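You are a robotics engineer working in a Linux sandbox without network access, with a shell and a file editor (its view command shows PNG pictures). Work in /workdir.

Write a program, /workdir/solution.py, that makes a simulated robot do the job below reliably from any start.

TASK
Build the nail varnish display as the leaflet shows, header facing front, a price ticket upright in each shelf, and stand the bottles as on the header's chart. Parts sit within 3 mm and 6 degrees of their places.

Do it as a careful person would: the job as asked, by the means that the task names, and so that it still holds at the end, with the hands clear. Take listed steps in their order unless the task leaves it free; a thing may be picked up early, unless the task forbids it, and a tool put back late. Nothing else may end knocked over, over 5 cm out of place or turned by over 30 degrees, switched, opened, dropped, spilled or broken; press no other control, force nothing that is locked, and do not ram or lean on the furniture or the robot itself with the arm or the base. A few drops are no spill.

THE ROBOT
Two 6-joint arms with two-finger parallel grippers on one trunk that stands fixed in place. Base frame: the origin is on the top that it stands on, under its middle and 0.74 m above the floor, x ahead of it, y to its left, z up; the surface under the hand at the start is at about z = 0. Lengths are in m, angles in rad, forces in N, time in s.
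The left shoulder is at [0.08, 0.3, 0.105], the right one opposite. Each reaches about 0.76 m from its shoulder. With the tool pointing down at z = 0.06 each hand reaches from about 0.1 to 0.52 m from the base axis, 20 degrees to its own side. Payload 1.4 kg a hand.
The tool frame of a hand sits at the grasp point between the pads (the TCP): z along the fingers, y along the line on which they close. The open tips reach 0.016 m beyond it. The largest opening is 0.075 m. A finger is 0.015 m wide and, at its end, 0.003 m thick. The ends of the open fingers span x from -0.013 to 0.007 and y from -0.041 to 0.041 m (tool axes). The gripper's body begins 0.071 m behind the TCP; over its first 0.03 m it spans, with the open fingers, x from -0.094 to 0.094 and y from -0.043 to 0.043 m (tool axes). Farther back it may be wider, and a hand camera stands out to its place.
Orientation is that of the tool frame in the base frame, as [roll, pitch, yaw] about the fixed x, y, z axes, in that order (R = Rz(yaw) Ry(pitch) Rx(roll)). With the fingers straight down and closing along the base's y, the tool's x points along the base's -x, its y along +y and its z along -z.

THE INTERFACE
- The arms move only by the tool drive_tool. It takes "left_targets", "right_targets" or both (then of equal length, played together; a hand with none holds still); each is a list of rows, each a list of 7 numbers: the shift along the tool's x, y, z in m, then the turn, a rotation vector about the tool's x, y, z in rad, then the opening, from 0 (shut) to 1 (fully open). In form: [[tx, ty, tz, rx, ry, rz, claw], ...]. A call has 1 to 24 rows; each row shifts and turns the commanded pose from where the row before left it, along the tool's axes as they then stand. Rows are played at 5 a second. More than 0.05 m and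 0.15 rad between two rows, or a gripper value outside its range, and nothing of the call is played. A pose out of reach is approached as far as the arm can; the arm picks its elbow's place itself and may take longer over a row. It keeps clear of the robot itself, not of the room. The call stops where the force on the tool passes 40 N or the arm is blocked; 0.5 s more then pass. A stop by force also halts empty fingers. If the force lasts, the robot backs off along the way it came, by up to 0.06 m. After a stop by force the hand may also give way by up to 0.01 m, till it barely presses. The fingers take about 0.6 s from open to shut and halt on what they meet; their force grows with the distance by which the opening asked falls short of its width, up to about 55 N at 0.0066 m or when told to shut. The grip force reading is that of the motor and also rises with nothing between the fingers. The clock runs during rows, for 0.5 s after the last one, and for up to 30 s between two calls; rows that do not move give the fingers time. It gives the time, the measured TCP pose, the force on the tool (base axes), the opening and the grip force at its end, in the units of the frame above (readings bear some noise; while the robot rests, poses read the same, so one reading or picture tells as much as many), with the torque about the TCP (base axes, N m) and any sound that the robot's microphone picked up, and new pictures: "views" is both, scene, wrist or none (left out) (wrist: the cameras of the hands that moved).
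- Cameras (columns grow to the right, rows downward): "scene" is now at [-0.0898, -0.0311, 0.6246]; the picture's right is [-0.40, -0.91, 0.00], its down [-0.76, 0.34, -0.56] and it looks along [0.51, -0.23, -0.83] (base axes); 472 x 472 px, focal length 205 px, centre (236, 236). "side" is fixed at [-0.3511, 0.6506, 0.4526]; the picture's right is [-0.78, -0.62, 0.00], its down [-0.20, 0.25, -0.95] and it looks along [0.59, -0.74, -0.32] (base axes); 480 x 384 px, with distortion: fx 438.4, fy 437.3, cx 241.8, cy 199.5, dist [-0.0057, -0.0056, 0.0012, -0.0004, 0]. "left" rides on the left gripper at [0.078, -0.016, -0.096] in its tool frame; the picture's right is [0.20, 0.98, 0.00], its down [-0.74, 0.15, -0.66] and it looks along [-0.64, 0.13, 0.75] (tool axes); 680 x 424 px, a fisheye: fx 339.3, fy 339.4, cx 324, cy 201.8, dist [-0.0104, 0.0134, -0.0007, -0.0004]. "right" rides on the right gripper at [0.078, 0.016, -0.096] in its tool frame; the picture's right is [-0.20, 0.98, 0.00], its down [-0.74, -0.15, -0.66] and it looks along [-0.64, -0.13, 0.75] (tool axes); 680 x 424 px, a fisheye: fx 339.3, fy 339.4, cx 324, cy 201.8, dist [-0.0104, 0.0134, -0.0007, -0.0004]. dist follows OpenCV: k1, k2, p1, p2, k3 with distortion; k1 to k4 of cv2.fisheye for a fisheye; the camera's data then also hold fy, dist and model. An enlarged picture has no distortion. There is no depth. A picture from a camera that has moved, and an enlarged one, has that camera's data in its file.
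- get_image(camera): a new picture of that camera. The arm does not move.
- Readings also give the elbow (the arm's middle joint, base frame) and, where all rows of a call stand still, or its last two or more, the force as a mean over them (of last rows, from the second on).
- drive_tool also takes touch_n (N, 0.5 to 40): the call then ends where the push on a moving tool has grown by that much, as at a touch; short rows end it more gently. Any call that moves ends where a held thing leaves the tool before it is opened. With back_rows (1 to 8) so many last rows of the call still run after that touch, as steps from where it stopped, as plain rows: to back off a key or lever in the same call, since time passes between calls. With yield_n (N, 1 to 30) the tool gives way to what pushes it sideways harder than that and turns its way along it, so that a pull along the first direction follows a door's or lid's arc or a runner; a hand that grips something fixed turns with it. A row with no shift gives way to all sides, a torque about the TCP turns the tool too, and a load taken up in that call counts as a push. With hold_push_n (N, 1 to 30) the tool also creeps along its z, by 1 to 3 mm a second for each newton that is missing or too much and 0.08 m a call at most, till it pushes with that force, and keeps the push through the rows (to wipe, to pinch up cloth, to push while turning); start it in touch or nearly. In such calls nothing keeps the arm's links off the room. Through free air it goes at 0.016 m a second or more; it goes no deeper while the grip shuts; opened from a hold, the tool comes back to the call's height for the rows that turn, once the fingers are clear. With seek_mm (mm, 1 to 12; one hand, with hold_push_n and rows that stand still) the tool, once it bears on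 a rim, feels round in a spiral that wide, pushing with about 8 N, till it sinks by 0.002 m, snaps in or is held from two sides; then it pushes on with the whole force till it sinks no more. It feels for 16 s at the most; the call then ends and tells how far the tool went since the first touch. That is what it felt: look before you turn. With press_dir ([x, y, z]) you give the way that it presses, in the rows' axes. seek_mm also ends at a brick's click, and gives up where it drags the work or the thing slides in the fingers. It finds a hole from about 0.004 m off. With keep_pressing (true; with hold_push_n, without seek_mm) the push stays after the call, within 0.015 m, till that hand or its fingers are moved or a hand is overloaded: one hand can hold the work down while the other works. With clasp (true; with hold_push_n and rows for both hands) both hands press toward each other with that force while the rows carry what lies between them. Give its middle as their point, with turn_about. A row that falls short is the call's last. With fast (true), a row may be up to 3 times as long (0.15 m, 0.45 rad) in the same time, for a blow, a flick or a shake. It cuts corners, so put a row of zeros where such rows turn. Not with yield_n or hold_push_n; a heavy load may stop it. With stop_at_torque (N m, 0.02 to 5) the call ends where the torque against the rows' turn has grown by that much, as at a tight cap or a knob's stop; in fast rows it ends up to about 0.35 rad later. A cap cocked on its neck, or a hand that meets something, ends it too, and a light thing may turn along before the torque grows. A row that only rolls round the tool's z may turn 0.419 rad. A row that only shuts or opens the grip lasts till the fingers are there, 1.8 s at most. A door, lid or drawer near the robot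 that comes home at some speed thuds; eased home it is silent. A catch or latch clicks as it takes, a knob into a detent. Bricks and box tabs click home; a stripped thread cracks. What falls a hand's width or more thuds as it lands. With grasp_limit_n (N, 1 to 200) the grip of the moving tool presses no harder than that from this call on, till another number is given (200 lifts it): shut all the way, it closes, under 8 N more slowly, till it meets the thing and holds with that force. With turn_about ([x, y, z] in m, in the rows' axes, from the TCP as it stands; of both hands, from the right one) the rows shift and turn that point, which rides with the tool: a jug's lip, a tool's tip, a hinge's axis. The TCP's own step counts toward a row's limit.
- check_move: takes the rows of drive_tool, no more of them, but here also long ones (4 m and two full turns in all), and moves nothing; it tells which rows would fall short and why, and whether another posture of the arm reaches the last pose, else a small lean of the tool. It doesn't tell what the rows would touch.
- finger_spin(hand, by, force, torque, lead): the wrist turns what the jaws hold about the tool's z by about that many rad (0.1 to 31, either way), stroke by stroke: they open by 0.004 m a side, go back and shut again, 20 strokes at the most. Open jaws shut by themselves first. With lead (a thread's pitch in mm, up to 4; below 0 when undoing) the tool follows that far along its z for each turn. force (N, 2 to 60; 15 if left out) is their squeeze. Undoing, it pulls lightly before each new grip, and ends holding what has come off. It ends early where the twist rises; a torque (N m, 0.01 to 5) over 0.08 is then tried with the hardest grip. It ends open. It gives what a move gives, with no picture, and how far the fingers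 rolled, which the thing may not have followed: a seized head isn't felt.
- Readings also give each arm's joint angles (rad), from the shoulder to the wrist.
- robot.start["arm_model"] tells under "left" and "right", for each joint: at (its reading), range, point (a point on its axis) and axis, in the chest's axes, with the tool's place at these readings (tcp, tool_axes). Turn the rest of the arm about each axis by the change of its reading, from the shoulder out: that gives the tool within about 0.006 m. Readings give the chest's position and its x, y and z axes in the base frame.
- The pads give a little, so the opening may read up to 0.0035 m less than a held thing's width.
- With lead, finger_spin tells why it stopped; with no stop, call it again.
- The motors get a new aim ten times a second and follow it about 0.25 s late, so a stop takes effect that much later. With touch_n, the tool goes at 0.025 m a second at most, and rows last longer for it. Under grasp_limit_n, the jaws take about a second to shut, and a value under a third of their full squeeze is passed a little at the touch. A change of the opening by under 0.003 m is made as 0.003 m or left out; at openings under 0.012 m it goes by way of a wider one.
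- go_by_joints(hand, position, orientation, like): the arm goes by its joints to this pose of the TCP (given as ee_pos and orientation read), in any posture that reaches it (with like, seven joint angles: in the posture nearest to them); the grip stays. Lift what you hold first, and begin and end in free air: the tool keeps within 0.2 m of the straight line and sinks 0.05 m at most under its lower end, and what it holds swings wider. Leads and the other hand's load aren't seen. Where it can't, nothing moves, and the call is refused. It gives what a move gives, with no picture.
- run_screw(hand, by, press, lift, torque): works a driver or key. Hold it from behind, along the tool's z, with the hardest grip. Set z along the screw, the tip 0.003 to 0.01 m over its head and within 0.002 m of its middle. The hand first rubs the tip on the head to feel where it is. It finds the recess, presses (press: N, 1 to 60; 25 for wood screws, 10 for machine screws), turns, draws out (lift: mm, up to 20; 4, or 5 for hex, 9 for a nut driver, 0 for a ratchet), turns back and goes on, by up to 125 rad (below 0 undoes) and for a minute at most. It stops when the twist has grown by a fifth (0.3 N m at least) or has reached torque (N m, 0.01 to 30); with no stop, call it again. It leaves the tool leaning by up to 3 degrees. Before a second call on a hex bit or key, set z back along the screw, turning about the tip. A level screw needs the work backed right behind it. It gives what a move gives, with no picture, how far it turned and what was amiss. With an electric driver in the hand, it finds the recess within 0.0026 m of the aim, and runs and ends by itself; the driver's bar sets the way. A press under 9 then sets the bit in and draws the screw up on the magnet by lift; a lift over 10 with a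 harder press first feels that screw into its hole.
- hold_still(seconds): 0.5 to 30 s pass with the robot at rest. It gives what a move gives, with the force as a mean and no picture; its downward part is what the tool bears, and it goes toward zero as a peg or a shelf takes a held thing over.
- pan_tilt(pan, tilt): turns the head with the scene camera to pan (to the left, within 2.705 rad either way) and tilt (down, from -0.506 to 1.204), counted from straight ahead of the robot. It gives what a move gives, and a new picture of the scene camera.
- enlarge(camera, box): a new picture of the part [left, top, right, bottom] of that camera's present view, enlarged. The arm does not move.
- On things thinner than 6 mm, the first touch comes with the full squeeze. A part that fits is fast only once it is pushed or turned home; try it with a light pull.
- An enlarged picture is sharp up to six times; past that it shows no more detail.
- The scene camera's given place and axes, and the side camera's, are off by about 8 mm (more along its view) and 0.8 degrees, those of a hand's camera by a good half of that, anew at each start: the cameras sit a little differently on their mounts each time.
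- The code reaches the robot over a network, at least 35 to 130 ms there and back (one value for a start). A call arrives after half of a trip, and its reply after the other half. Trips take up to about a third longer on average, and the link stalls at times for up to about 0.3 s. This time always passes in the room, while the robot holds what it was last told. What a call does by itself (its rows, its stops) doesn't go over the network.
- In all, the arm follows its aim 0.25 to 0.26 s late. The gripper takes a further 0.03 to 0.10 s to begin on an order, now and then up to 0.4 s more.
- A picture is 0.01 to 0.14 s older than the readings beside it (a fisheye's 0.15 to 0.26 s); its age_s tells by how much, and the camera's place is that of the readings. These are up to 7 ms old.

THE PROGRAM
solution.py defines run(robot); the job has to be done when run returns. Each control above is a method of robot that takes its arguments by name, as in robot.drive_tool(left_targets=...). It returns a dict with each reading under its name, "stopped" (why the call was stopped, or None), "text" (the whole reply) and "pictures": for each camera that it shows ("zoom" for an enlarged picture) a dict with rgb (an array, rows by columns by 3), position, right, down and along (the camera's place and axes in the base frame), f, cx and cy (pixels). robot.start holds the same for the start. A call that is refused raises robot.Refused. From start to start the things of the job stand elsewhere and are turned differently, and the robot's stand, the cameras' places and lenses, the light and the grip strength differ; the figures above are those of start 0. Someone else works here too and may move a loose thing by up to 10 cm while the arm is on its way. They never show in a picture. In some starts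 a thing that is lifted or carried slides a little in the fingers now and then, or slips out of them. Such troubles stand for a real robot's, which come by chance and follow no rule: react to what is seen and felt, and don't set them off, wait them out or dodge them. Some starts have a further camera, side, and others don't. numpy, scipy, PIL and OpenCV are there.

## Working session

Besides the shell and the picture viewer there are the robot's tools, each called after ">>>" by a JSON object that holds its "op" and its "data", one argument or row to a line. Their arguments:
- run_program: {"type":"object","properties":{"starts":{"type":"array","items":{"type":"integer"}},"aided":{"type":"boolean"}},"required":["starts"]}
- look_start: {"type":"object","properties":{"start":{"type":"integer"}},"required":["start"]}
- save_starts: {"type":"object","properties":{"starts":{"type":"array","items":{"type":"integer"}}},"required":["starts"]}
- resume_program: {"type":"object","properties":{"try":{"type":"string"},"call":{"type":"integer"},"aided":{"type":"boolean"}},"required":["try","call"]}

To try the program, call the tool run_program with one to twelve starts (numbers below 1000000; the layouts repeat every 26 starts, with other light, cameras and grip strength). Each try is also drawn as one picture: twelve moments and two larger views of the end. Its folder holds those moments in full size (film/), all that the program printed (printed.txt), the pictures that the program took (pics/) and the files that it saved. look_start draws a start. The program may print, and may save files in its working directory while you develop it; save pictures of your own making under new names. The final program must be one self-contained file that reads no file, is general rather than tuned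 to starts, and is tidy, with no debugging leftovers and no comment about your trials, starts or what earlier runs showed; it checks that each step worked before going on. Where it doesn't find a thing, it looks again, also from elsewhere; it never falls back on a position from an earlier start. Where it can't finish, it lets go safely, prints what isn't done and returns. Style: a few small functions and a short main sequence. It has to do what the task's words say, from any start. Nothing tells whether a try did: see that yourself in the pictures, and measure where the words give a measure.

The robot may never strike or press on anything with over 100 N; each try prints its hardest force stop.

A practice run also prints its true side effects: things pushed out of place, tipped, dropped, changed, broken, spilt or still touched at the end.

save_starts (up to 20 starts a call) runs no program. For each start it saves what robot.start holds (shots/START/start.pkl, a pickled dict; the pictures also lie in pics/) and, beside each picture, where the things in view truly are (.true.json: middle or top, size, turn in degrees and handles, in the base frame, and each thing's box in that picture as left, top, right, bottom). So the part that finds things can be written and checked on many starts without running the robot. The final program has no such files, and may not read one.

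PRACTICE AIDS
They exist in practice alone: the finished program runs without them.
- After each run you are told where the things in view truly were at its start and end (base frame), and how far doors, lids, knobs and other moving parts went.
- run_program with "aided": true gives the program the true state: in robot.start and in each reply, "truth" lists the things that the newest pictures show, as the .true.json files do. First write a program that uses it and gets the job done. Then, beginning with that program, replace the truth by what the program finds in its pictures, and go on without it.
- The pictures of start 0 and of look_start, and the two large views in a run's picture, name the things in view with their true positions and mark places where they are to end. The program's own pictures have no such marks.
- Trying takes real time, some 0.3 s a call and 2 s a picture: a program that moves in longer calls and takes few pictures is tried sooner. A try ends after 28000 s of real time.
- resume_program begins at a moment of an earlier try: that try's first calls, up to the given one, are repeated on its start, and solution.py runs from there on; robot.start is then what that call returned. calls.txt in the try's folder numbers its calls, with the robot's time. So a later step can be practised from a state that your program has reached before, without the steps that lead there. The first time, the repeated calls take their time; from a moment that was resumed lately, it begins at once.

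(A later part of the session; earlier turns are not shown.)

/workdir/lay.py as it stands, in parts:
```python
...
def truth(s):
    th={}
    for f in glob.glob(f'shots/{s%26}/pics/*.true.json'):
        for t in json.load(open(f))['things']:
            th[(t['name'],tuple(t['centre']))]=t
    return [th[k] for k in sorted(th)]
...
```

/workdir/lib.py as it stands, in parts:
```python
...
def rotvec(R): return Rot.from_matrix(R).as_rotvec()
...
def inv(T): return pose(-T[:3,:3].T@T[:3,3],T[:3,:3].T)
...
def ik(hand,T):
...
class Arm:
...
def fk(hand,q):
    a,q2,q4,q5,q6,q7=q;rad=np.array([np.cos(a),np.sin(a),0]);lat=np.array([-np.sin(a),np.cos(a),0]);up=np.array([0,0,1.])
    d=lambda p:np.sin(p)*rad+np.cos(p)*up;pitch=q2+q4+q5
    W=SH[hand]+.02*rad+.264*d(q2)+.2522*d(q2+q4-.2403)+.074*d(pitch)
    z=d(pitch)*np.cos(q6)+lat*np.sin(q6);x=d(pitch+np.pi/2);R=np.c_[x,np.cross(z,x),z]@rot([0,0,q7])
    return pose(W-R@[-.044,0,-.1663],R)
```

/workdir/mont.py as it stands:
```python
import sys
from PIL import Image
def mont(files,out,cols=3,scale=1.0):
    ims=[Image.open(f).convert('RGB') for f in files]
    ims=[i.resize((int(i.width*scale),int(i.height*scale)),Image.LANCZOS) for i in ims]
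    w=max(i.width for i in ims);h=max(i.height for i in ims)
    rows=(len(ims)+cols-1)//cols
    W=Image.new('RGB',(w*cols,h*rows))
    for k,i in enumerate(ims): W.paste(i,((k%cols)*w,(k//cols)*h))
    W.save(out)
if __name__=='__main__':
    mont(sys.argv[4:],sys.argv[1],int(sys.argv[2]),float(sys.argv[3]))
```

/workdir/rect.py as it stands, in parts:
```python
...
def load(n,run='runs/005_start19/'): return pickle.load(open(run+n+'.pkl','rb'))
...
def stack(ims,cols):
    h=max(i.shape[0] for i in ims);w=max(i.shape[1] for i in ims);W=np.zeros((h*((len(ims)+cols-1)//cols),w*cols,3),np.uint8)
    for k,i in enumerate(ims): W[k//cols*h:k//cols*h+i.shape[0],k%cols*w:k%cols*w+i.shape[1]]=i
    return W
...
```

View /workdir/pics/lay.png

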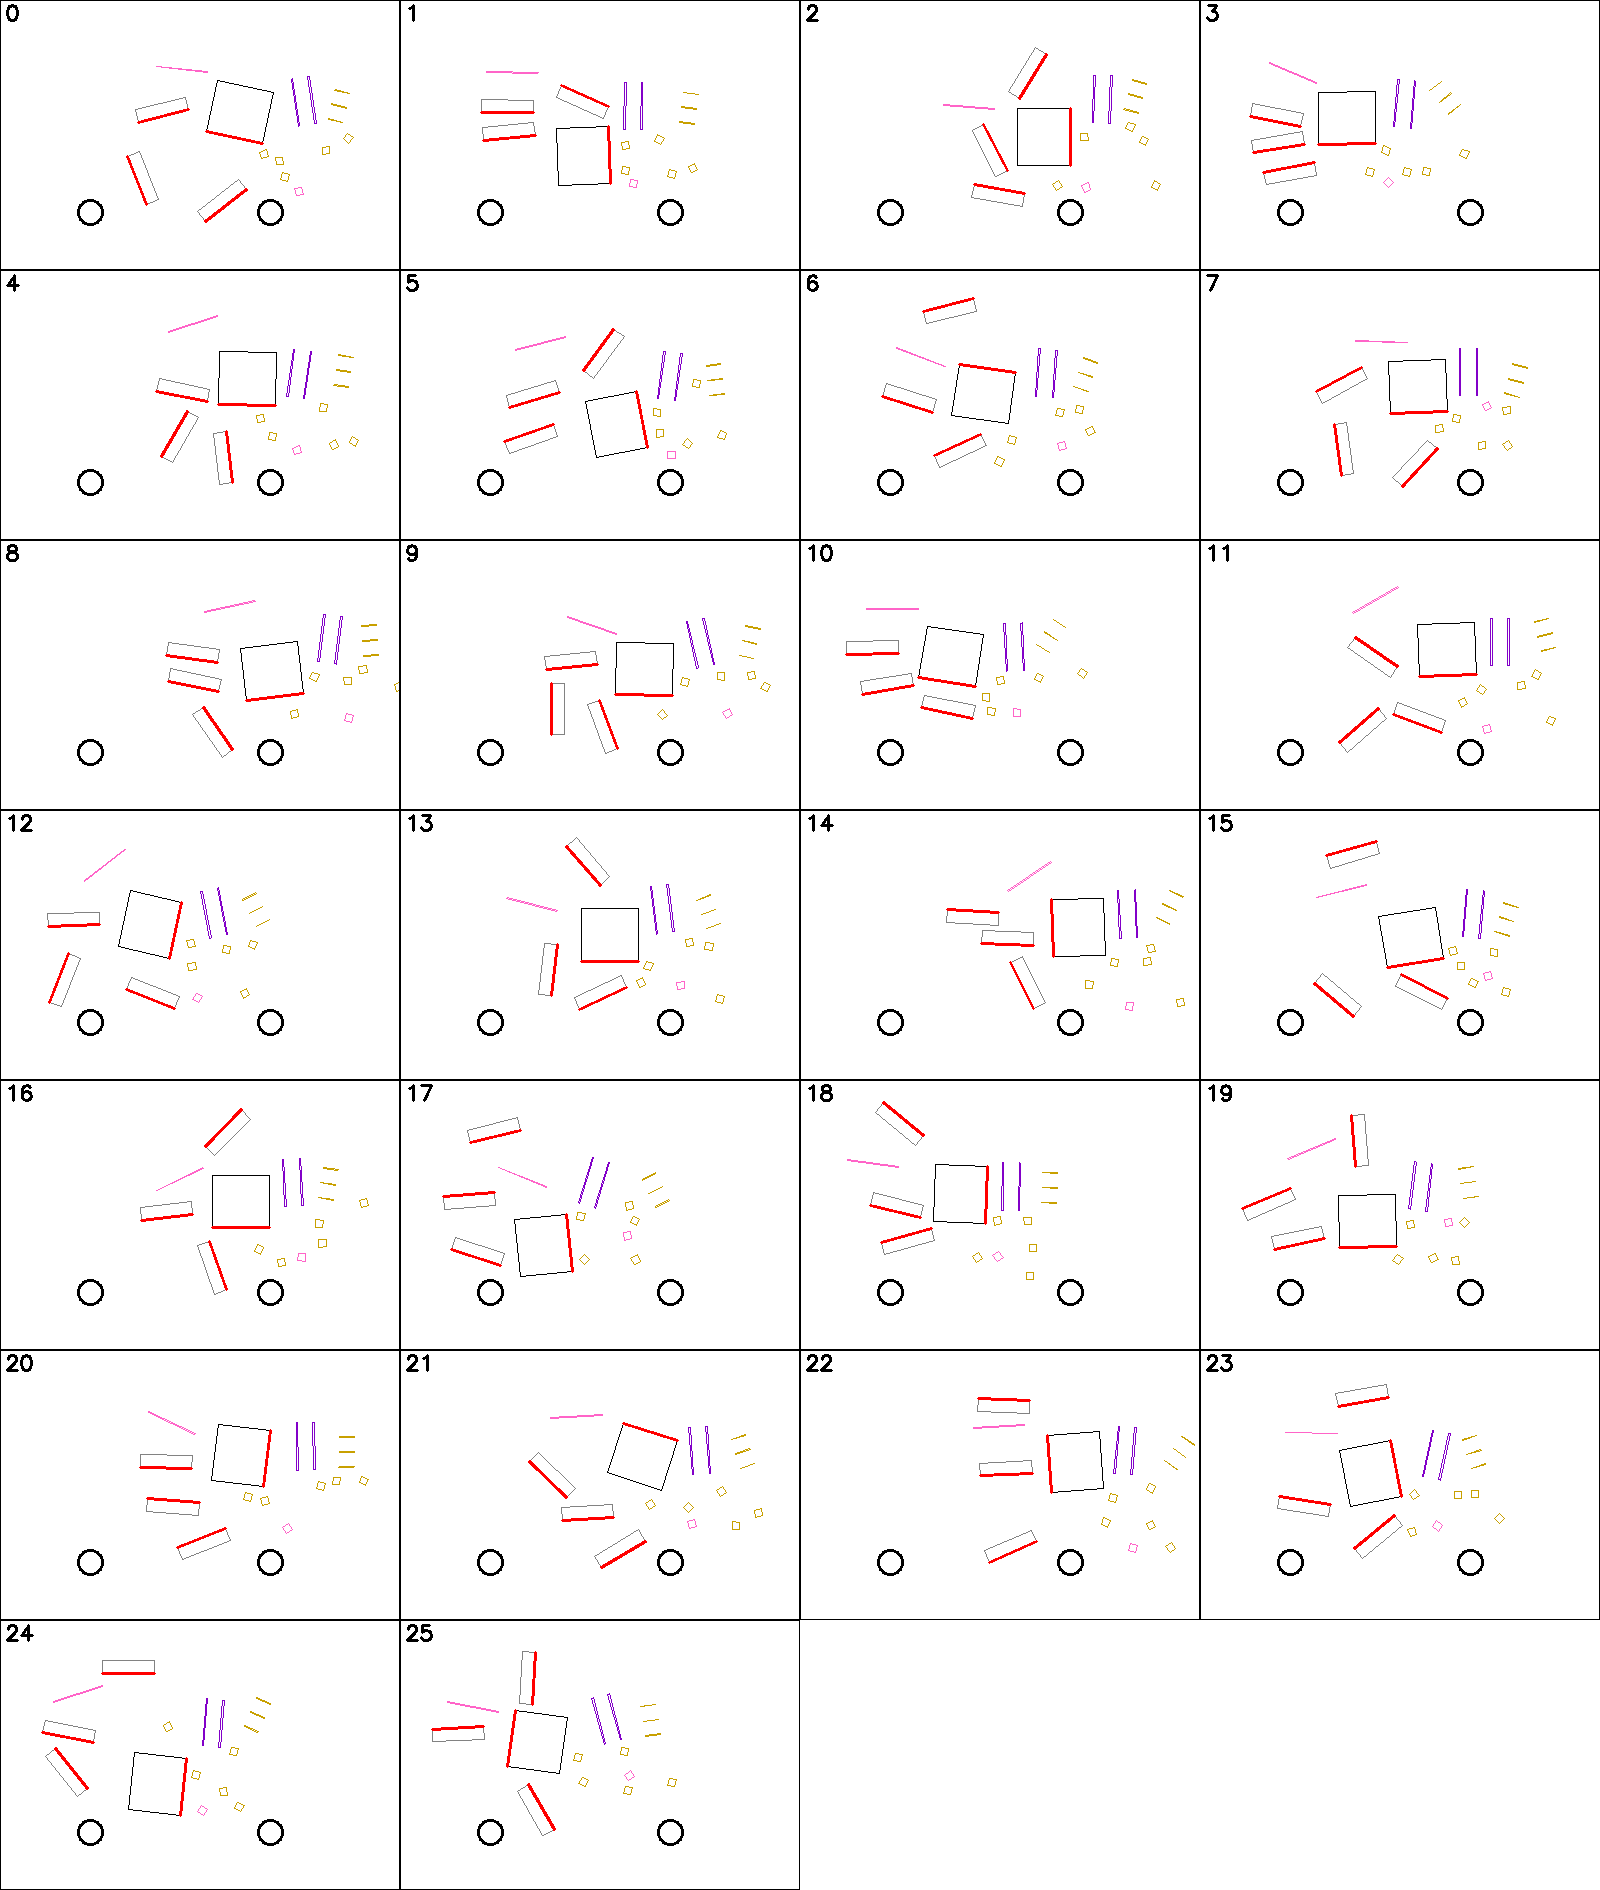

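```bash
cd /workdir; ls runs/005_start19/*.png; python3 mont.py pics/m1.png 3 0.75 runs/005_start19/{b0,t0,t1,s0,h0,w0}.png; python3 -c "
import pickle
for s in range(26):
    st=pickle.load(open(f'shots/{s}/start.pkl','rb'));print(s,st['chest position'],st['chest axes'][2],st['arm_model']['right']['point'][0],st['head pan, tilt'],st['right_ee_pos'],st['left_ee_pos'],[round(x,3) for x in st['pictures']['scene']['position']],round(st['pictures']['scene']['f']))
"
```

```text
runs/005_start19/B0.png
runs/005_start19/B0_0.png
runs/005_start19/B0_1.png
runs/005_start19/B1.png
runs/005_start19/B1_0.png
runs/005_start19/B1_1.png
runs/005_start19/B2.png
runs/005_start19/B2_0.png
runs/005_start19/b0.png
runs/005_start19/b0_0.png
runs/005_start19/cB.png
runs/005_start19/cH.png
runs/005_start19/cL.png
runs/005_start19/cS.png
runs/005_start19/cT.png
runs/005_start19/cW.png
runs/005_start19/cb.png
runs/005_start19/film.png
runs/005_start19/h0.png
runs/005_start19/h0_0.png
runs/005_start19/s0.png
runs/005_start19/s0_0.png
runs/005_start19/s1.png
runs/005_start19/s1_0.png
runs/005_start19/t0.png
runs/005_start19/t0_0.png
runs/005_start19/t1.png
runs/005_start19/t1_0.png
runs/005_start19/w0.png
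runs/005_start19/w0_0.png
runs/005_start19/w0_1.png
runs/005_start19/w0_2.png
runs/005_start19/w1.png
runs/005_start19/w1_0.png
runs/005_start19/w2.png
runs/005_start19/w2_0.png
0 [-0.0001, 0.0, 0.105] [0.0, 0.0, 1.0] [0.06, -0.3, -0.0409] [-0.417, 0.979] [0.1867, -0.6297, 0.1175] [0.398, 0.2946, 0.1148] [np.float64(-0.09), np.float64(-0.031), np.float64(0.625)] 205
1 [0.0002, 0.0001, 0.1051] [0.0, 0.0, 1.0] [0.06, -0.3, -0.0409] [-0.058, 0.925] [0.3976, -0.2951, 0.1221] [0.3979, 0.2944, 0.1142] [np.float64(-0.08), np.float64(-0.005), np.float64(0.629)] 176
2 [-0.0001, 0.0001, 0.105] [0.0, 0.0, 1.0] [0.06, -0.3, -0.0409] [-0.466, 1.019] [0.1864, -0.6294, 0.1181] [0.3981, 0.2954, 0.1149] [np.float64(-0.094), np.float64(-0.033), np.float64(0.622)] 236
3 [-0.0001, 0.0001, 0.1049] [0.0, 0.0, 1.0] [0.06, -0.3, -0.0409] [0.098, 0.981] [0.3977, -0.2943, 0.1223] [0.3978, 0.2942, 0.1098] [np.float64(-0.084), np.float64(0.008), np.float64(0.624)] 234
4 [-0.0001, 0.0001, 0.105] [0.0, 0.0, 1.0] [0.06, -0.3, -0.0409] [-0.511, 0.998] [0.1867, -0.6281, 0.1177] [0.3968, 0.2948, 0.1138] [np.float64(-0.094), np.float64(-0.037), np.float64(0.623)] 184
5 [-0.0001, 0.0001, 0.1051] [0.0, 0.0, 1.0] [0.06, -0.3, -0.0409] [-0.209, 0.991] [0.3975, -0.295, 0.1219] [0.3982, 0.2944, 0.1148] [np.float64(-0.086), np.float64(-0.016), np.float64(0.624)] 176
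6 [-0.0002, 0.0001, 0.105] [0.0, 0.0, 1.0] [0.06, -0.3, -0.0409] [-0.106, 0.923] [0.3979, -0.2959, 0.1214] [0.3972, 0.2948, 0.1143] [np.float64(-0.08), np.float64(-0.008), np.float64(0.629)] 184
7 [-0.0, -0.0, 0.1051] [0.0, 0.0, 1.0] [0.06, -0.3, -0.0409] [-0.319, 1.004] [0.1579, -0.5385, 0.1219] [0.3974, 0.2939, 0.1145] [np.float64(-0.089), np.float64(-0.024), np.float64(0.623)] 177
8 [-0.0, 0.0, 0.105] [0.0, 0.0, 1.0] [0.06, -0.3, -0.0409] [-0.593, 1.012] [0.1866, -0.6299, 0.1172] [0.3975, 0.2945, 0.1147] [np.float64(-0.098), np.float64(-0.042), np.float64(0.622)] 179
9 [-0.0001, -0.0002, 0.105] [0.0, 0.0, 1.0] [0.06, -0.3, -0.0409] [-0.374, 0.99] [0.1862, -0.6291, 0.1178] [0.3975, 0.2942, 0.1148] [np.float64(-0.089), np.float64(-0.028), np.float64(0.624)] 210
10 [0.0001, 0.0, 0.105] [0.0, 0.0, 1.0] [0.06, -0.3, -0.0409] [0.007, 0.993] [0.3989, -0.2945, 0.1221] [0.397, 0.294, 0.1127] [np.float64(-0.084), np.float64(0.001), np.float64(0.624)] 221
11 [0.0001, -0.0001, 0.105] [0.0, 0.0, 1.0] [0.06, -0.3, -0.0409] [-0.449, 1.054] [0.1858, -0.628, 0.1174] [0.3962, 0.2948, 0.1114] [np.float64(-0.096), np.float64(-0.031), np.float64(0.619)] 218
12 [-0.0001, 0.0001, 0.1052] [0.0, 0.0, 1.0] [0.06, -0.3, -0.0409] [0.22, 0.923] [0.3974, -0.2946, 0.1243] [0.3977, 0.2945, 0.118] [np.float64(-0.081), np.float64(0.018), np.float64(0.629)] 210
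13 [-0.0001, -0.0002, 0.1051] [0.0, 0.0, 1.0] [0.06, -0.3, -0.0409] [-0.286, 1.025] [0.3981, -0.2952, 0.1217] [0.398, 0.2946, 0.1151] [np.float64(-0.09), np.float64(-0.021), np.float64(0.621)] 187
14 [-0.0002, 0.0, 0.105] [0.0, 0.0, 1.0] [0.06, -0.3, -0.0409] [-0.522, 0.88] [0.1865, -0.6298, 0.1174] [0.3975, 0.2951, 0.1145] [np.float64(-0.088), np.float64(-0.042), np.float64(0.632)] 189
15 [0.0001, -0.0002, 0.105] [0.0, 0.0, 1.0] [0.06, -0.3, -0.0409] [-0.225, 1.023] [0.3974, -0.2952, 0.1228] [0.398, 0.2949, 0.1157] [np.float64(-0.088), np.float64(-0.017), np.float64(0.621)] 217
16 [-0.0001, 0.0002, 0.1051] [0.0, 0.0, 1.0] [0.06, -0.3, -0.0409] [-0.429, 0.942] [0.1855, -0.628, 0.1183] [0.3972, 0.2947, 0.1068] [np.float64(-0.088), np.float64(-0.033), np.float64(0.627)] 218
17 [0.0002, -0.0002, 0.105] [0.0, 0.0, 1.0] [0.06, -0.3, -0.0409] [0.155, 1.031] [0.3979, -0.295, 0.123] [0.3974, 0.2947, 0.1155] [np.float64(-0.088), np.float64(0.011), np.float64(0.621)] 177
18 [-0.0, -0.0001, 0.1051] [0.0, 0.0, 1.0] [0.06, -0.3, -0.0409] [0.119, 1.059] [0.3979, -0.295, 0.122] [0.3981, 0.2944, 0.1138] [np.float64(-0.09), np.float64(0.008), np.float64(0.619)] 242
19 [-0.0001, -0.0, 0.105] [0.0, 0.0, 1.0] [0.06, -0.3, -0.0409] [0.119, 0.97] [0.3976, -0.2944, 0.1217] [0.3983, 0.2945, 0.1173] [np.float64(-0.083), np.float64(0.009), np.float64(0.625)] 196
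20 [-0.0001, -0.0001, 0.105] [0.0, 0.0, 1.0] [0.06, -0.3, -0.0409] [-0.4, 0.998] [0.187, -0.6291, 0.1171] [0.3977, 0.2945, 0.1148] [np.float64(-0.09), np.float64(-0.029), np.float64(0.623)] 195
21 [-0.0, -0.0001, 0.1051] [0.0, 0.0, 1.0] [0.06, -0.3, -0.0409] [-0.401, 1.004] [0.1867, -0.6294, 0.1171] [0.3982, 0.2948, 0.1051] [np.float64(-0.091), np.float64(-0.029), np.float64(0.623)] 235
22 [-0.0, -0.0, 0.105] [0.0, 0.0, 1.0] [0.06, -0.3, -0.0409] [-0.59, 1.011] [0.1863, -0.6278, 0.118] [0.3977, 0.2947, 0.1123] [np.float64(-0.098), np.float64(-0.042), np.float64(0.622)] 195
23 [0.0001, -0.0001, 0.1049] [0.0, 0.0, 1.0] [0.06, -0.3, -0.0409] [-0.093, 1.009] [0.3984, -0.2944, 0.1219] [0.397, 0.294, 0.1144] [np.float64(-0.086), np.float64(-0.007), np.float64(0.622)] 220
24 [0.0, 0.0001, 0.105] [0.0, 0.0, 1.0] [0.06, -0.3, -0.0409] [0.225, 0.909] [0.3986, -0.295, 0.122] [0.3979, 0.2943, 0.1145] [np.float64(-0.08), np.float64(0.018), np.float64(0.63)] 185
25 [0.0, 0.0001, 0.105] [0.0, 0.0, 1.0] [0.06, -0.3, -0.0409] [0.058, 0.955] [0.3978, -0.2942, 0.1218] [0.3973, 0.2944, 0.114] [np.float64(-0.082), np.float64(0.004), np.float64(0.626)] 230
```

View /workdir/pics/m1.png

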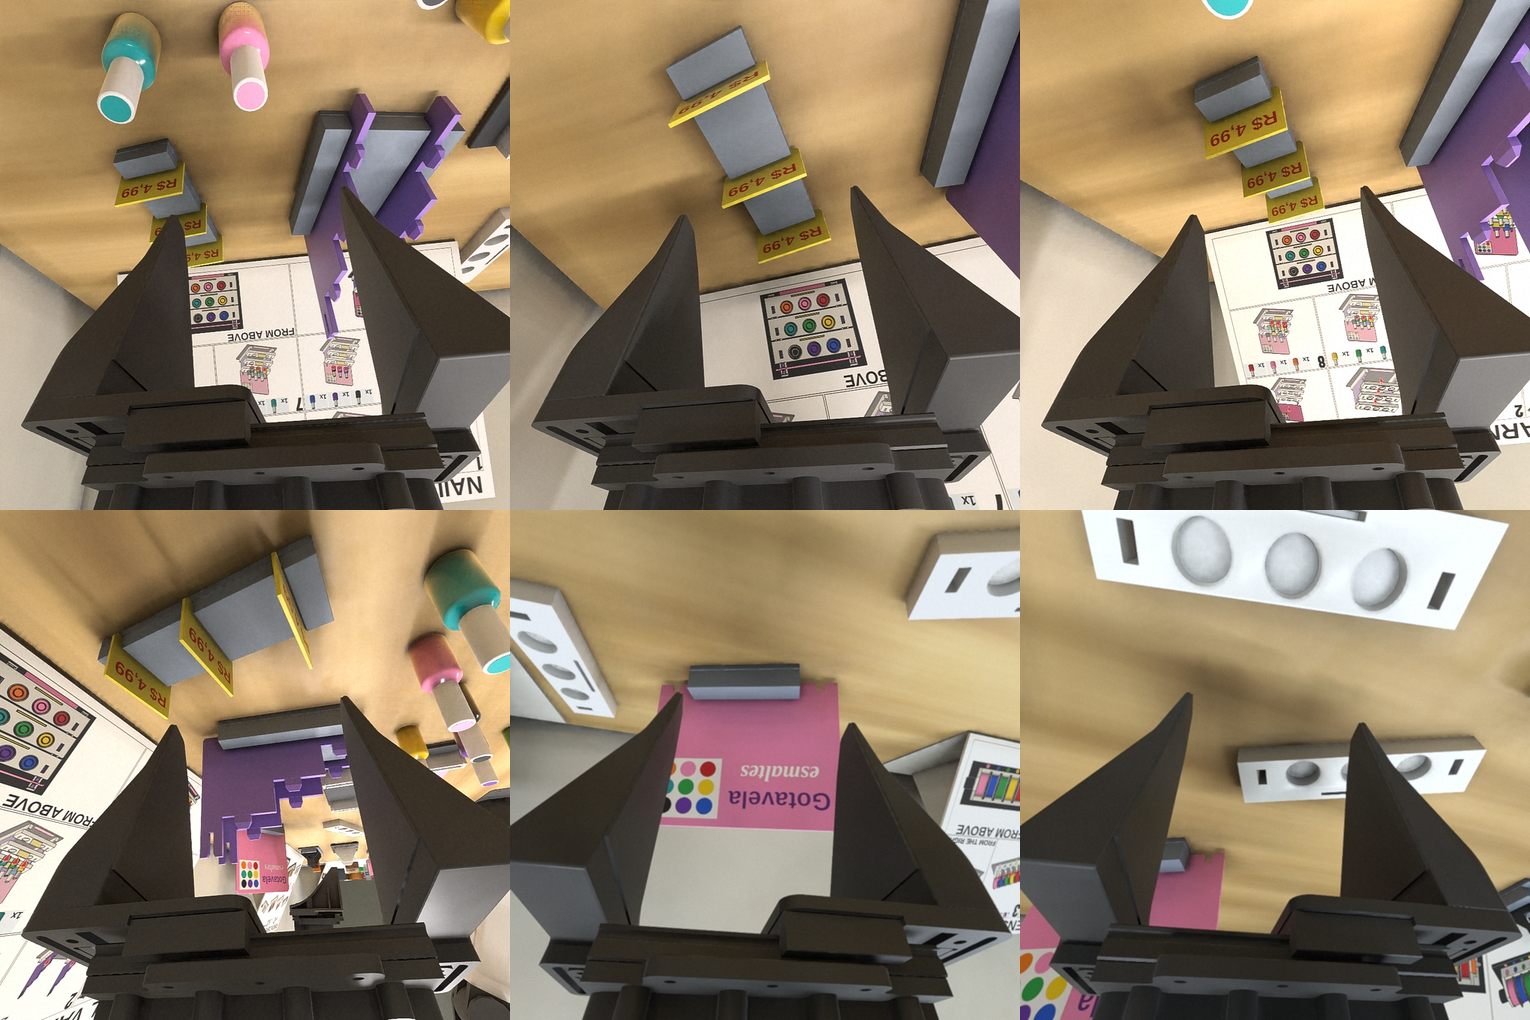

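```bash
cd /workdir; cat fit2.py; cat rect.py; python3 mont.py pics/m1.png 3 0.75 runs/005_start19/{b0_0,t0_0,s0_0,h0_0,w0_0,B0_0}.png; python3 -c "
from lay import truth
for t in truth(19)[:16:3]: print(t)"
```

```text
from trk import *
from rect import *
from scipy.optimize import least_squares
import sys
from types import SimpleNamespace as NS
def shapefit(mk,par,free,views,Ts,occ=None,rounds=(3,2,1.5,1,1),keep=None):
    par=dict(par);counts=mk(par).done().counts;Ts=list(Ts)
    for sig in rounds:
        sh=mk(par).done(counts);M=[]
        for i,v in enumerate(views):
            oth=[(Ts[i],occ)] if occ is not None else []
            Ts[i],s,m=refine(v,sh,Ts[i],[sig*1.5,sig,sig],oth);M.append(m)
        def res(S,Ts):
            return np.concatenate([((v.px(app(T,points(S[m[0]],T)[0]))-m[1])*m[2]).sum(1)*np.sqrt(m[3])*np.where(m[4],1,.8) for v,T,m in zip(views,Ts,M)])
        r0=res(sh.S,Ts);J=[]
        for k in free: J.append((res(mk({**par,k:par[k]+.01}).done(counts).S,Ts)-r0)/.01)
        for i in range(len(Ts)):
            for a in range(6):
                T2=list(Ts);T2[i]=Ts[i]@twist(np.eye(6)[a]*1e-5);J.append((res(sh.S,T2)-r0)/1e-5)
        J=np.array(J).T;H=J.T@J+np.diag([.3]*len(free)+[1e2]*(6*len(Ts)));x=-np.linalg.solve(H,J.T@r0)
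        for k,d in zip(free,x): par[k]+=d
        for i in range(len(Ts)): Ts[i]=Ts[i]@twist(x[len(free)+6*i:][:6])
    sd=np.sqrt(np.diag(np.linalg.inv(H)))*r0.std()
    print({k:(round(float(par[k]),2),round(float(s),2)) for k,s in zip(free,sd)},'rms',r0.std().round(2),[m[3].mean().round(2) for m in M]);return par,Ts,M,mk(par).done(counts)
if __name__=='__main__':
  W=dict(base=[pose([.298,.041,0],yaw=-89*D)],side=[pose([.408,-.164,.006],yaw=-97*D),pose([.415,-.108,.006],yaw=-97*D)],shelf=[pose([.241,.273,0],yaw=-78*D)],header=[pose([.536,.228,.006],yaw=-67*D)],ticket=[pose([.375,-.302,.006],yaw=-81*D),pose([.425,-.294,.006],yaw=-81*D)])
  OCC=dict(side=np.array([[0,0,8,20,64,9]])*MM,header=np.array([[0,0,8,53,16,10]])*MM,ticket=np.array([[0,0,3,17,14,6]])*MM)
  PAR['header'].update(x0=16,x1=76,z0=74,z1=126,cx=46,cz=100,dx=18.5,dz=16.3,cr=7.2)
  jobs=dict(base=[(0,n) for n in 'cB B0 B0_0 B1 B2 B2_0'.split()],side=[(0,'cS'),(1,'cS'),(0,'s0'),(0,'s0_0'),(1,'s1_0'),(1,'s1')],shelf=[(0,n) for n in 'cW w0 w0_0 w1 w2_0 w1_0'.split()],header=[(0,'cH'),(0,'h0_0'),(0,'h0')],ticket=[(0,'t0_0'),(0,'t1_0'),(1,'t1'),(1,'s0')])
  fixed=dict(base=[],side=['H'],shelf=[],header=['H'],ticket=[])
  ims=[]
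  for k,js in jobs.items():
    vs=[];Ts=[];sh=MK[k](PAR[k]).done()
    for i,n in js:
        v=View(load(n));T0=inv(v.T)@W[k][i];o=OCC.get(k)
        T,s,m=coarse(v,sh,T0,v.f*(.025 if n[0]=='c' else .12),[(T0,o)] if o is not None else [],rolls=(-6,-4,-2,0,2,4,6));vs.append(v);Ts.append(T)
    par,Ts,M,sh=shapefit(MK[k],PAR[k],[a for a in PAR[k] if a not in fixed[k]],vs,Ts,o)
    if k in OCC:
      for (i,n),v,T,m in zip(js,vs,Ts,M):
        print(n,err(W[k][i]@inv(T),v.T));ims.append(cv2.resize(draw(v,sh,T,m),(400,400),interpolation=cv2.INTER_AREA))
  cv2.imwrite('/tmp/m.png',stack(ims,5))
from lib import *
def load(n,run='runs/005_start19/'): return pickle.load(open(run+n+'.pkl','rb'))
def rect(p,H,xr,yr,s=4,grid=10):
    """H: plane mm -> pixel"""
    X,Y=np.meshgrid(np.arange(xr[0]*s,xr[1]*s)/s,np.arange(yr[1]*s,yr[0]*s,-1)/s)
    u=np.stack([X,Y,1+0*X],-1)@H.T;u=(u[...,:2]/u[...,2:]).astype(np.float32)
    im=cv2.remap(p['rgb'][...,::-1].copy(),u[...,0],u[...,1],cv2.INTER_CUBIC);o=im.copy()
    for x in range(int(np.ceil(xr[0]/grid))*grid,xr[1],grid):
        cv2.line(o,((x-xr[0])*s,0),((x-xr[0])*s,9999),(0,255,0),1);cv2.putText(im,str(x),((x-xr[0])*s+2,12),0,.4,(0,0,255),1)
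    for y in range(int(np.ceil(yr[0]/grid))*grid,yr[1],grid):
        cv2.line(o,(0,(yr[1]-y)*s),(9999,(yr[1]-y)*s),(0,255,0),1);cv2.putText(im,str(y),(2,(yr[1]-y)*s-2),0,.4,(0,0,255),1)
    return cv2.addWeighted(im,.75,o,.25,0)
def planeH(p,T,a,b,o):
    q=np.float32([[0,0],[50,0],[50,50],[0,50]]);P=app(T,(np.array(o)+q[:,:1]*a+q[:,1:]*b)/1000)
    return cv2.getPerspectiveTransform(q,proj(p,P).astype(np.float32))
def stack(ims,cols):
    h=max(i.shape[0] for i in ims);w=max(i.shape[1] for i in ims);W=np.zeros((h*((len(ims)+cols-1)//cols),w*cols,3),np.uint8)
    for k,i in enumerate(ims): W[k//cols*h:k//cols*h+i.shape[0],k%cols*w:k%cols*w+i.shape[1]]=i
    return W
if __name__=='__main__':
    X,Y,Z=np.eye(3)
    p=load('cB');a=rect(p,planeH(p,pose([.298,.041,0],yaw=-89*D),X,Y,[0,0,23]),(-110,110),(-100,100),4)
    p=load('w0_0');q=np.float32([[86,-21.5],[86,21.5],[-86,21.5],[-70,0]])
    p=load('cW');b=rect(p,planeH(p,pose([.241,.273,0],yaw=-78*D),X,Y,[0,0,16]),(-110,110),(-40,40),4)
    p=load('s0_0');c=rect(p,planeH(p,pose([.408,-.164,.006],yaw=-97*D),Y,Z,[2.5,0,0]),(-110,110),(-30,150),4)
    p=load('h0_0');d=rect(p,planeH(p,pose([.536,.228,.006],yaw=-67*D),X,Z,[0,-1.5,0]),(-110,110),(-30,170),4)
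    cv2.imwrite('/tmp/m.png',stack([a,b,c,d],2))
{'name': 'black display base', 'centre': [0.298, 0.041, 0.013], 'size': [0.19, 0.174, 0.025], 'yaw': -89.0, 'tilt': 0, 'foot_top_z': [0.0, 0.025], 'box': [-55, -168, 181, 102]}
{'name': 'pink header card', 'centre': [0.536, 0.228, 0.074], 'size': [0.172, 0.003, 0.135], 'yaw': -67.0, 'tilt': 2, 'foot_top_z': [0.006, 0.141], 'box': [85, 209, 321, 402]}
{'name': 'purple stepped side', 'centre': [0.415, -0.108, 0.062], 'size': [0.005, 0.158, 0.112], 'yaw': -97.0, 'tilt': 0, 'foot_top_z': [0.006, 0.118], 'box': [-63, 137, -41, 182]}
{'name': 'white shelf bar', 'centre': [0.241, 0.273, 0.008], 'size': [0.172, 0.043, 0.016], 'yaw': -78.0, 'tilt': 0, 'foot_top_z': [0.0, 0.016], 'box': [133, -166, 521, -88]}
{'name': 'yellow nail varnish', 'centre': [0.285, -0.102, 0.033], 'size': [0.024, 0.024, 0.066], 'yaw': -81.0, 'tilt': 0, 'foot_top_z': [0.0, 0.066]}
{'name': 'yellow price ticket', 'centre': [0.474, -0.287, 0.023], 'size': [0.05, 0.002, 0.033], 'yaw': -81.0, 'tilt': 0, 'foot_top_z': [0.006, 0.039]}
```

View /workdir/pics/m1.png

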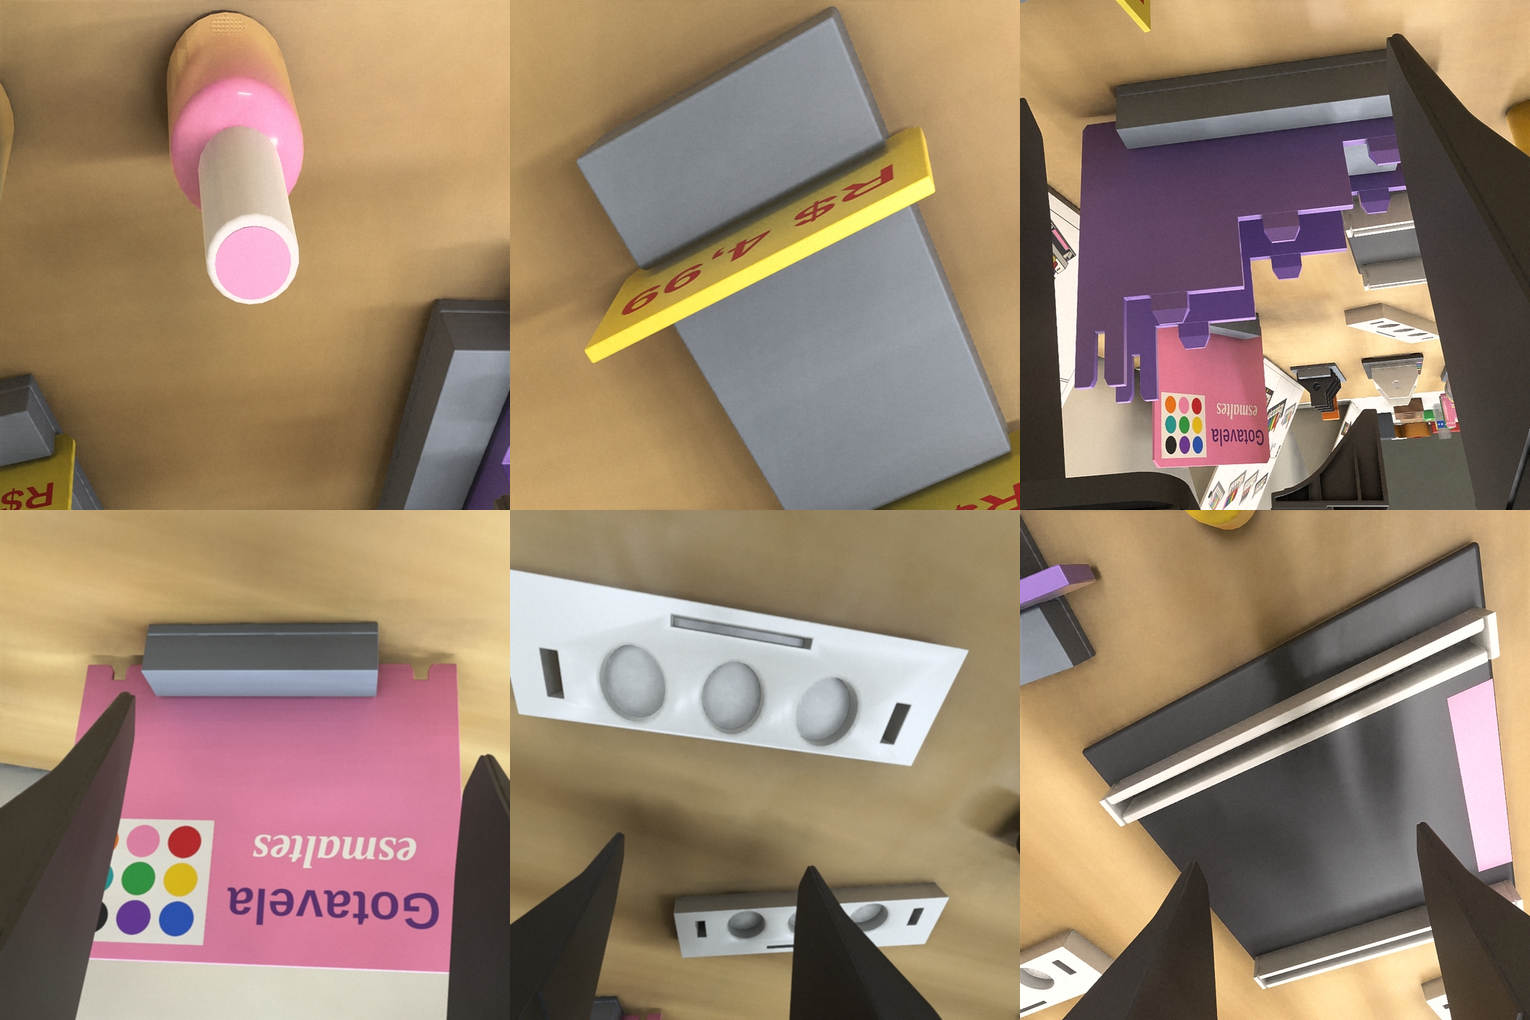

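```bash
cd /workdir; cat > solution.py <<'E'
import sys; sys.path.insert(0,'/workdir')
from lib import *
def run(robot):
    arms=[Arm(robot,h) for h in ('right','left')];out={}
    def play(A,Ts):
        rows=[]
        for T in Ts:
            d=inv(A.C)@T;rows.append([*d[:3,3],*rotvec(d[:3,:3]),1]);A.C=T
        A.play(rows)
    def joints(A,q1):
        q=ik(A.h,A.C)[0];n=int(abs(q1-q).sum()/.1)+1
        play(A,[fk(A.h,q+(q1-q)*k/n) for k in range(1,n+1)]+[fk(A.h,q1)]*2)
    for A in arms:
        A.C=A.T;q=ik(A.h,A.T)[0]
        joints(A,q+np.array([0,-15,10,5,0,0])*D)
        joints(A,np.array([q[0]/D,-35,95,75,0,0])*D)
        joints(A,np.array([0,-35,95,75,0,0])*D)
    out['scene']=robot.get_image(camera='scene')['pictures']['scene']
    out['tiles']=[robot.enlarge(camera='scene',box=[x,y,x+118,y+118])['pictures']['zoom'] for y in (59,177,295) for x in range(0,472,118)]
    out['wrist']=[]
    for A in arms:
        out['wrist'].append((A.h,A.T,robot.enlarge(camera=A.h,box=[60,0,590,424])['pictures']['zoom']))
    pickle.dump(out,open('survey.pkl','wb'))
E
```

```text
(no output)
```

>>> {"op": "run_program", "data": {
  "starts": [3,8,15,22]
}}

```text
start 3: the program ran to its end; ended at 14 s after 21 calls; force stops 0; side effects: none; picture: runs/010_start3/film.png
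truly, at the start (base frame, m): black display base middle [0.373, 0.11, 0.013], turned -89.0 degrees; purple stepped side middle [0.423, -0.054, 0.062], turned -95.0 degrees; purple stepped side middle [0.418, -0.11, 0.062], turned -95.0 degrees; white shelf bar middle [0.188, 0.299, 0.008], turned 101.0 degrees; white shelf bar middle [0.292, 0.339, 0.008], turned -81.0 degrees; white shelf bar middle [0.384, 0.344, 0.008], turned -101.0 degrees; pink header card middle [0.524, 0.29, 0.074], turned -113.0 degrees; yellow price ticket middle [0.402, -0.248, 0.023], turned -51.0 degrees; yellow price ticket middle [0.441, -0.217, 0.023], turned -51.0 degrees; yellow price ticket middle [0.48, -0.185, 0.023], turned -51.0 degrees; red nail varnish middle [0.194, -0.09, 0.033], turned -106.0 degrees; pink nail varnish middle [0.157, -0.028, 0.033], turned 135.0 degrees; orange nail varnish middle [0.254, -0.282, 0.033], turned -112.0 degrees; yellow nail varnish middle [0.193, 0.032, 0.033], turned -105.0 degrees; green nail varnish middle [0.265, -0.02, 0.033], turned -108.0 degrees; teal nail varnish middle [0.196, -0.154, 0.033], turned -100.0 degrees
truly, at the end (base frame, m): black display base middle [0.373, 0.11, 0.013], turned -89.0 degrees; purple stepped side middle [0.423, -0.054, 0.062], turned -95.0 degrees; purple stepped side middle [0.418, -0.11, 0.062], turned -95.0 degrees; white shelf bar middle [0.188, 0.299, 0.008], turned 101.0 degrees; white shelf bar middle [0.292, 0.339, 0.008], turned -81.0 degrees; white shelf bar middle [0.384, 0.344, 0.008], turned -101.0 degrees; pink header card middle [0.524, 0.29, 0.074], turned -113.0 degrees; yellow price ticket middle [0.402, -0.248, 0.023], turned -51.0 degrees; yellow price ticket middle [0.441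, -0.217, 0.023], turned -51.0 degrees; yellow price ticket middle [0.48, -0.185, 0.023], turned -51.0 degrees; red nail varnish middle [0.194, -0.09, 0.033], turned -106.0 degrees; pink nail varnish middle [0.157, -0.028, 0.033], turned 135.0 degrees; orange nail varnish middle [0.254, -0.282, 0.033], turned -112.0 degrees; yellow nail varnish middle [0.193, 0.032, 0.033], turned -105.0 degrees; green nail varnish middle [0.265, -0.02, 0.033], turned -108.0 degrees; teal nail varnish middle [0.196, -0.154, 0.033], turned -100.0 degrees

start 8: the program ran to its end; ended at 18 s after 21 calls; force stops 0; side effects: none; picture: runs/010_start8/film.png
truly, at the start (base frame, m): black display base middle [0.33, -0.307, 0.013], turned -83.0 degrees; purple stepped side middle [0.439, -0.472, 0.062], turned -97.0 degrees; purple stepped side middle [0.432, -0.528, 0.062], turned -97.0 degrees; white shelf bar middle [0.126, -0.109, 0.008], turned 35.0 degrees; white shelf bar middle [0.299, -0.049, 0.008], turned -102.0 degrees; white shelf bar middle [0.392, -0.043, 0.008], turned -98.0 degrees; pink header card middle [0.544, -0.166, 0.074], turned -78.0 degrees; yellow price ticket middle [0.382, -0.636, 0.023], turned -87.0 degrees; yellow price ticket middle [0.432, -0.633, 0.023], turned -87.0 degrees; yellow price ticket middle [0.482, -0.63, 0.023], turned -87.0 degrees; red nail varnish middle [0.296, -0.559, 0.033], turned -88.0 degrees; pink nail varnish middle [0.173, -0.564, 0.033], turned -106.0 degrees; orange nail varnish middle [0.278, -0.731, 0.033], turned -75.0 degrees; yellow nail varnish middle [0.311, -0.448, 0.033], turned -110.0 degrees; green nail varnish middle [0.186, -0.382, 0.033], turned -76.0 degrees; teal nail varnish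 middle [0.334, -0.61, 0.033], turned -82.0 degrees
truly, at the end (base frame, m): black display base middle [0.33, -0.307, 0.013], turned -83.0 degrees; purple stepped side middle [0.439, -0.472, 0.062], turned -97.0 degrees; purple stepped side middle [0.432, -0.528, 0.062], turned -97.0 degrees; white shelf bar middle [0.126, -0.109, 0.008], turned 35.0 degrees; white shelf bar middle [0.299, -0.049, 0.008], turned -102.0 degrees; white shelf bar middle [0.392, -0.043, 0.008], turned -98.0 degrees; pink header card middle [0.544, -0.166, 0.074], turned -78.0 degrees; yellow price ticket middle [0.382, -0.636, 0.023], turned -87.0 degrees; yellow price ticket middle [0.432, -0.633, 0.023], turned -87.0 degrees; yellow price ticket middle [0.482, -0.63, 0.023], turned -87.0 degrees; red nail varnish middle [0.296, -0.559, 0.033], turned -88.0 degrees; pink nail varnish middle [0.173, -0.564, 0.033], turned -106.0 degrees; orange nail varnish middle [0.278, -0.731, 0.033], turned -75.0 degrees; yellow nail varnish middle [0.311, -0.448, 0.033], turned -110.0 degrees; green nail varnish middle [0.186, -0.382, 0.033], turned -76.0 degrees; teal nail varnish middle [0.334, -0.61, 0.033], turned -82.0 degrees

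start 15: the program ran to its end; ended at 14 s after 21 calls; force stops 0; side effects: none; picture: runs/010_start15/film.png
truly, at the start (base frame, m): black display base middle [0.342, -0.104, 0.013], turned -81.0 degrees; purple stepped side middle [0.423, -0.283, 0.062], turned -95.0 degrees; purple stepped side middle [0.418, -0.339, 0.062], turned -95.0 degrees; white shelf bar middle [0.15, 0.14, 0.008], turned -130.0 degrees; white shelf bar middle [0.159, -0.138, 0.008], turned 63.0 degrees; white shelf bar middle [0.617, 0.089, 0.008], turned 106.0 degrees; pink header card middle [0.496, 0.129, 0.074], turned -76.0 degrees; yellow price ticket middle [0.354, -0.407, 0.023], turned -107.0 degrees; yellow price ticket middle [0.402, -0.422, 0.023], turned -107.0 degrees; yellow price ticket middle [0.449, -0.436, 0.023], turned -107.0 degrees; red nail varnish middle [0.19, -0.312, 0.033], turned -115.0 degrees; pink nail varnish middle [0.213, -0.361, 0.033], turned -76.0 degrees; orange nail varnish middle [0.159, -0.419, 0.033], turned -108.0 degrees; yellow nail varnish middle [0.296, -0.244, 0.033], turned -78.0 degrees; green nail varnish middle [0.247, -0.27, 0.033], turned -94.0 degrees; teal nail varnish middle [0.292, -0.38, 0.033], turned -94.0 degrees
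truly, at the end (base frame, m): black display base middle [0.342, -0.104, 0.013], turned -81.0 degrees; purple stepped side middle [0.423, -0.283, 0.062], turned -95.0 degrees; purple stepped side middle [0.418, -0.339, 0.062], turned -95.0 degrees; white shelf bar middle [0.15, 0.14, 0.008], turned -130.0 degrees; white shelf bar middle [0.159, -0.138, 0.008], turned 63.0 degrees; white shelf bar middle [0.617, 0.089, 0.008], turned 106.0 degrees; pink header card middle [0.496, 0.129, 0.074], turned -76.0 degrees; yellow price ticket middle [0.354, -0.407, 0.023], turned -107.0 degrees; yellow price ticket middle [0.402, -0.422, 0.023], turned -107.0 degrees; yellow price ticket middle [0.449, -0.436, 0.023], turned -107.0 degrees; red nail varnish middle [0.19, -0.312, 0.033], turned -115.0 degrees; pink nail varnish middle [0.213, -0.361, 0.033], turned -76.0 degrees; orange nail varnish middle [0.159, -0.419, 0.033], turned -108.0 degrees; yellow nail varnish middle [0.296, -0.244, 0.033], turned -78.0 degrees; green nail varnish middle [0.247, -0.27, 0.033], turned -94.0 degrees; teal nail varnish middle [0.292, -0.38, 0.033], turned -94.0 degrees

start 22: the program ran to its end; ended at 20 s after 21 calls; force stops 0; side effects: none; picture: runs/010_start22/film.png
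truly, at the start (base frame, m): black display base middle [0.393, -0.317, 0.013], turned -176.0 degrees; purple stepped side middle [0.434, -0.456, 0.062], turned -95.0 degrees; purple stepped side middle [0.429, -0.512, 0.062], turned -95.0 degrees; white shelf bar middle [0.113, -0.101, 0.008], turned -67.0 degrees; white shelf bar middle [0.373, -0.087, 0.008], turned -87.0 degrees; white shelf bar middle [0.58, -0.079, 0.008], turned 88.0 degrees; pink header card middle [0.512, -0.064, 0.074], turned -86.0 degrees; yellow price ticket middle [0.383, -0.636, 0.023], turned -126.0 degrees; yellow price ticket middle [0.423, -0.665, 0.023], turned -126.0 degrees; yellow price ticket middle [0.464, -0.694, 0.023], turned -126.0 degrees; red nail varnish middle [0.183, -0.57, 0.033], turned 27.0 degrees; pink nail varnish middle [0.107, -0.51, 0.033], turned -105.0 degrees; orange nail varnish middle [0.109, -0.636, 0.033], turned -54.0 degrees; yellow nail varnish middle [0.192, -0.419, 0.033], turned -112.0 degrees; green nail varnish middle [0.273, -0.443, 0.033], turned -110.0 degrees; teal nail varnish middle [0.306, -0.57, 0.033], turned 154.0 degrees
truly, at the end (base frame, m): black display base middle [0.393, -0.317, 0.013], turned -176.0 degrees; purple stepped side middle [0.434, -0.456, 0.062], turned -95.0 degrees; purple stepped side middle [0.429, -0.512, 0.062], turned -95.0 degrees; white shelf bar middle [0.113, -0.101, 0.008], turned -67.0 degrees; white shelf bar middle [0.373, -0.087, 0.008], turned -87.0 degrees; white shelf bar middle [0.58, -0.079, 0.008], turned 88.0 degrees; pink header card middle [0.512, -0.064, 0.074], turned -86.0 degrees; yellow price ticket middle [0.383, -0.636, 0.023], turned -126.0 degrees; yellow price ticket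 middle [0.423, -0.665, 0.023], turned -126.0 degrees; yellow price ticket middle [0.464, -0.694, 0.023], turned -126.0 degrees; red nail varnish middle [0.183, -0.57, 0.033], turned 27.0 degrees; pink nail varnish middle [0.107, -0.51, 0.033], turned -105.0 degrees; orange nail varnish middle [0.109, -0.636, 0.033], turned -54.0 degrees; yellow nail varnish middle [0.192, -0.419, 0.033], turned -112.0 degrees; green nail varnish middle [0.273, -0.443, 0.033], turned -110.0 degrees; teal nail varnish middle [0.306, -0.57, 0.033], turned 154.0 degrees
```

```bash
cd /workdir; cat > mos.py <<'E'
from trk import *
from rect import stack
def ortho(pics,ref):
    c=np.array(ref['position']);f=c[2]*1000;W,H=1600,900
    K=np.array([[f,0,650-c[1]*1000],[0,f,800-c[0]*1000],[0,0,1]]);R=np.array([[0,-1,0],[-1,0,0],[0,0,-1.]])
    def warp(p):
        Kp=np.array([[p['f'],0,p['cx']-.5],[0,p['f'],p['cy']-.5],[0,0,1]]);Hm=Kp@np.array([p['right'],p['down'],p['along']])@R.T@np.linalg.inv(K)
        im=np.dstack([p['rgb'],np.ones(p['rgb'].shape[:2])]).astype(np.float32)
        return cv2.warpPerspective(im,Hm,(W,H),flags=cv2.INTER_LINEAR|cv2.WARP_INVERSE_MAP)
    out=warp(ref)[...,:3]
    for p in pics:
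        w=warp(p);m=w[...,3]>.999
        if m.any(): print(np.median(out[m]/(w[m][:,:3]+1),0).round(2),end='');out[m]=w[m][:,:3]
    print();return out
for s in (3,8,15,22):
    o=pickle.load(open(f'runs/010_start{s}/survey.pkl','rb'))
    cv2.imwrite(f'pics/o{s}.png',ortho(o['tiles'],o['scene'])[...,::-1])
cv2.imwrite('pics/m1.png',stack([cv2.imread(f'pics/o{s}.png') for s in (3,22)],1))
E
python3 mos.py
```

```text
[0.8  0.8  0.81][0.98 0.97 0.97][1.01 1.03 1.04][0.97 0.97 0.96][1. 1. 1.][1.03 1.04 1.04][1.03 1.04 1.04][0.98 0.98 0.98][0.99 1.   1.  ][1.05 1.06 1.06][1.06 1.06 1.06][1.   0.99 0.99]
[1.08 1.08 1.09][1.21 1.22 1.22][1.02 1.02 1.02][1.06 1.06 1.07][0.99 0.99 0.99][1.12 1.14 1.15][0.99 0.99 0.99][0.99 0.98 0.98][0.98 0.98 0.98]
[1. 1. 1.][0.98 0.99 0.99][0.95 0.95 0.95][0.93 0.93 0.93][1.05 1.05 1.05][1.04 1.04 1.04][1.04 1.04 1.05][1.02 1.03 1.03][1.19 1.19 1.2 ][1.19 1.19 1.19][1.16 1.16 1.17][1.13 1.13 1.13]
[1.07 1.08 1.08][1.01 1.01 1.01][1.01 1.02 1.02][1. 1. 1.][1.01 1.01 1.01][1.01 1.01 1.01][1.01 1.01 1.01][0.98 0.98 0.98][1.   1.   0.99][1. 1. 1.][ WARN:0@0.549] global loadsave.cpp:1063 imwrite_ Unsupported depth image for selected encoder is fallbacked to CV_8U.
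```

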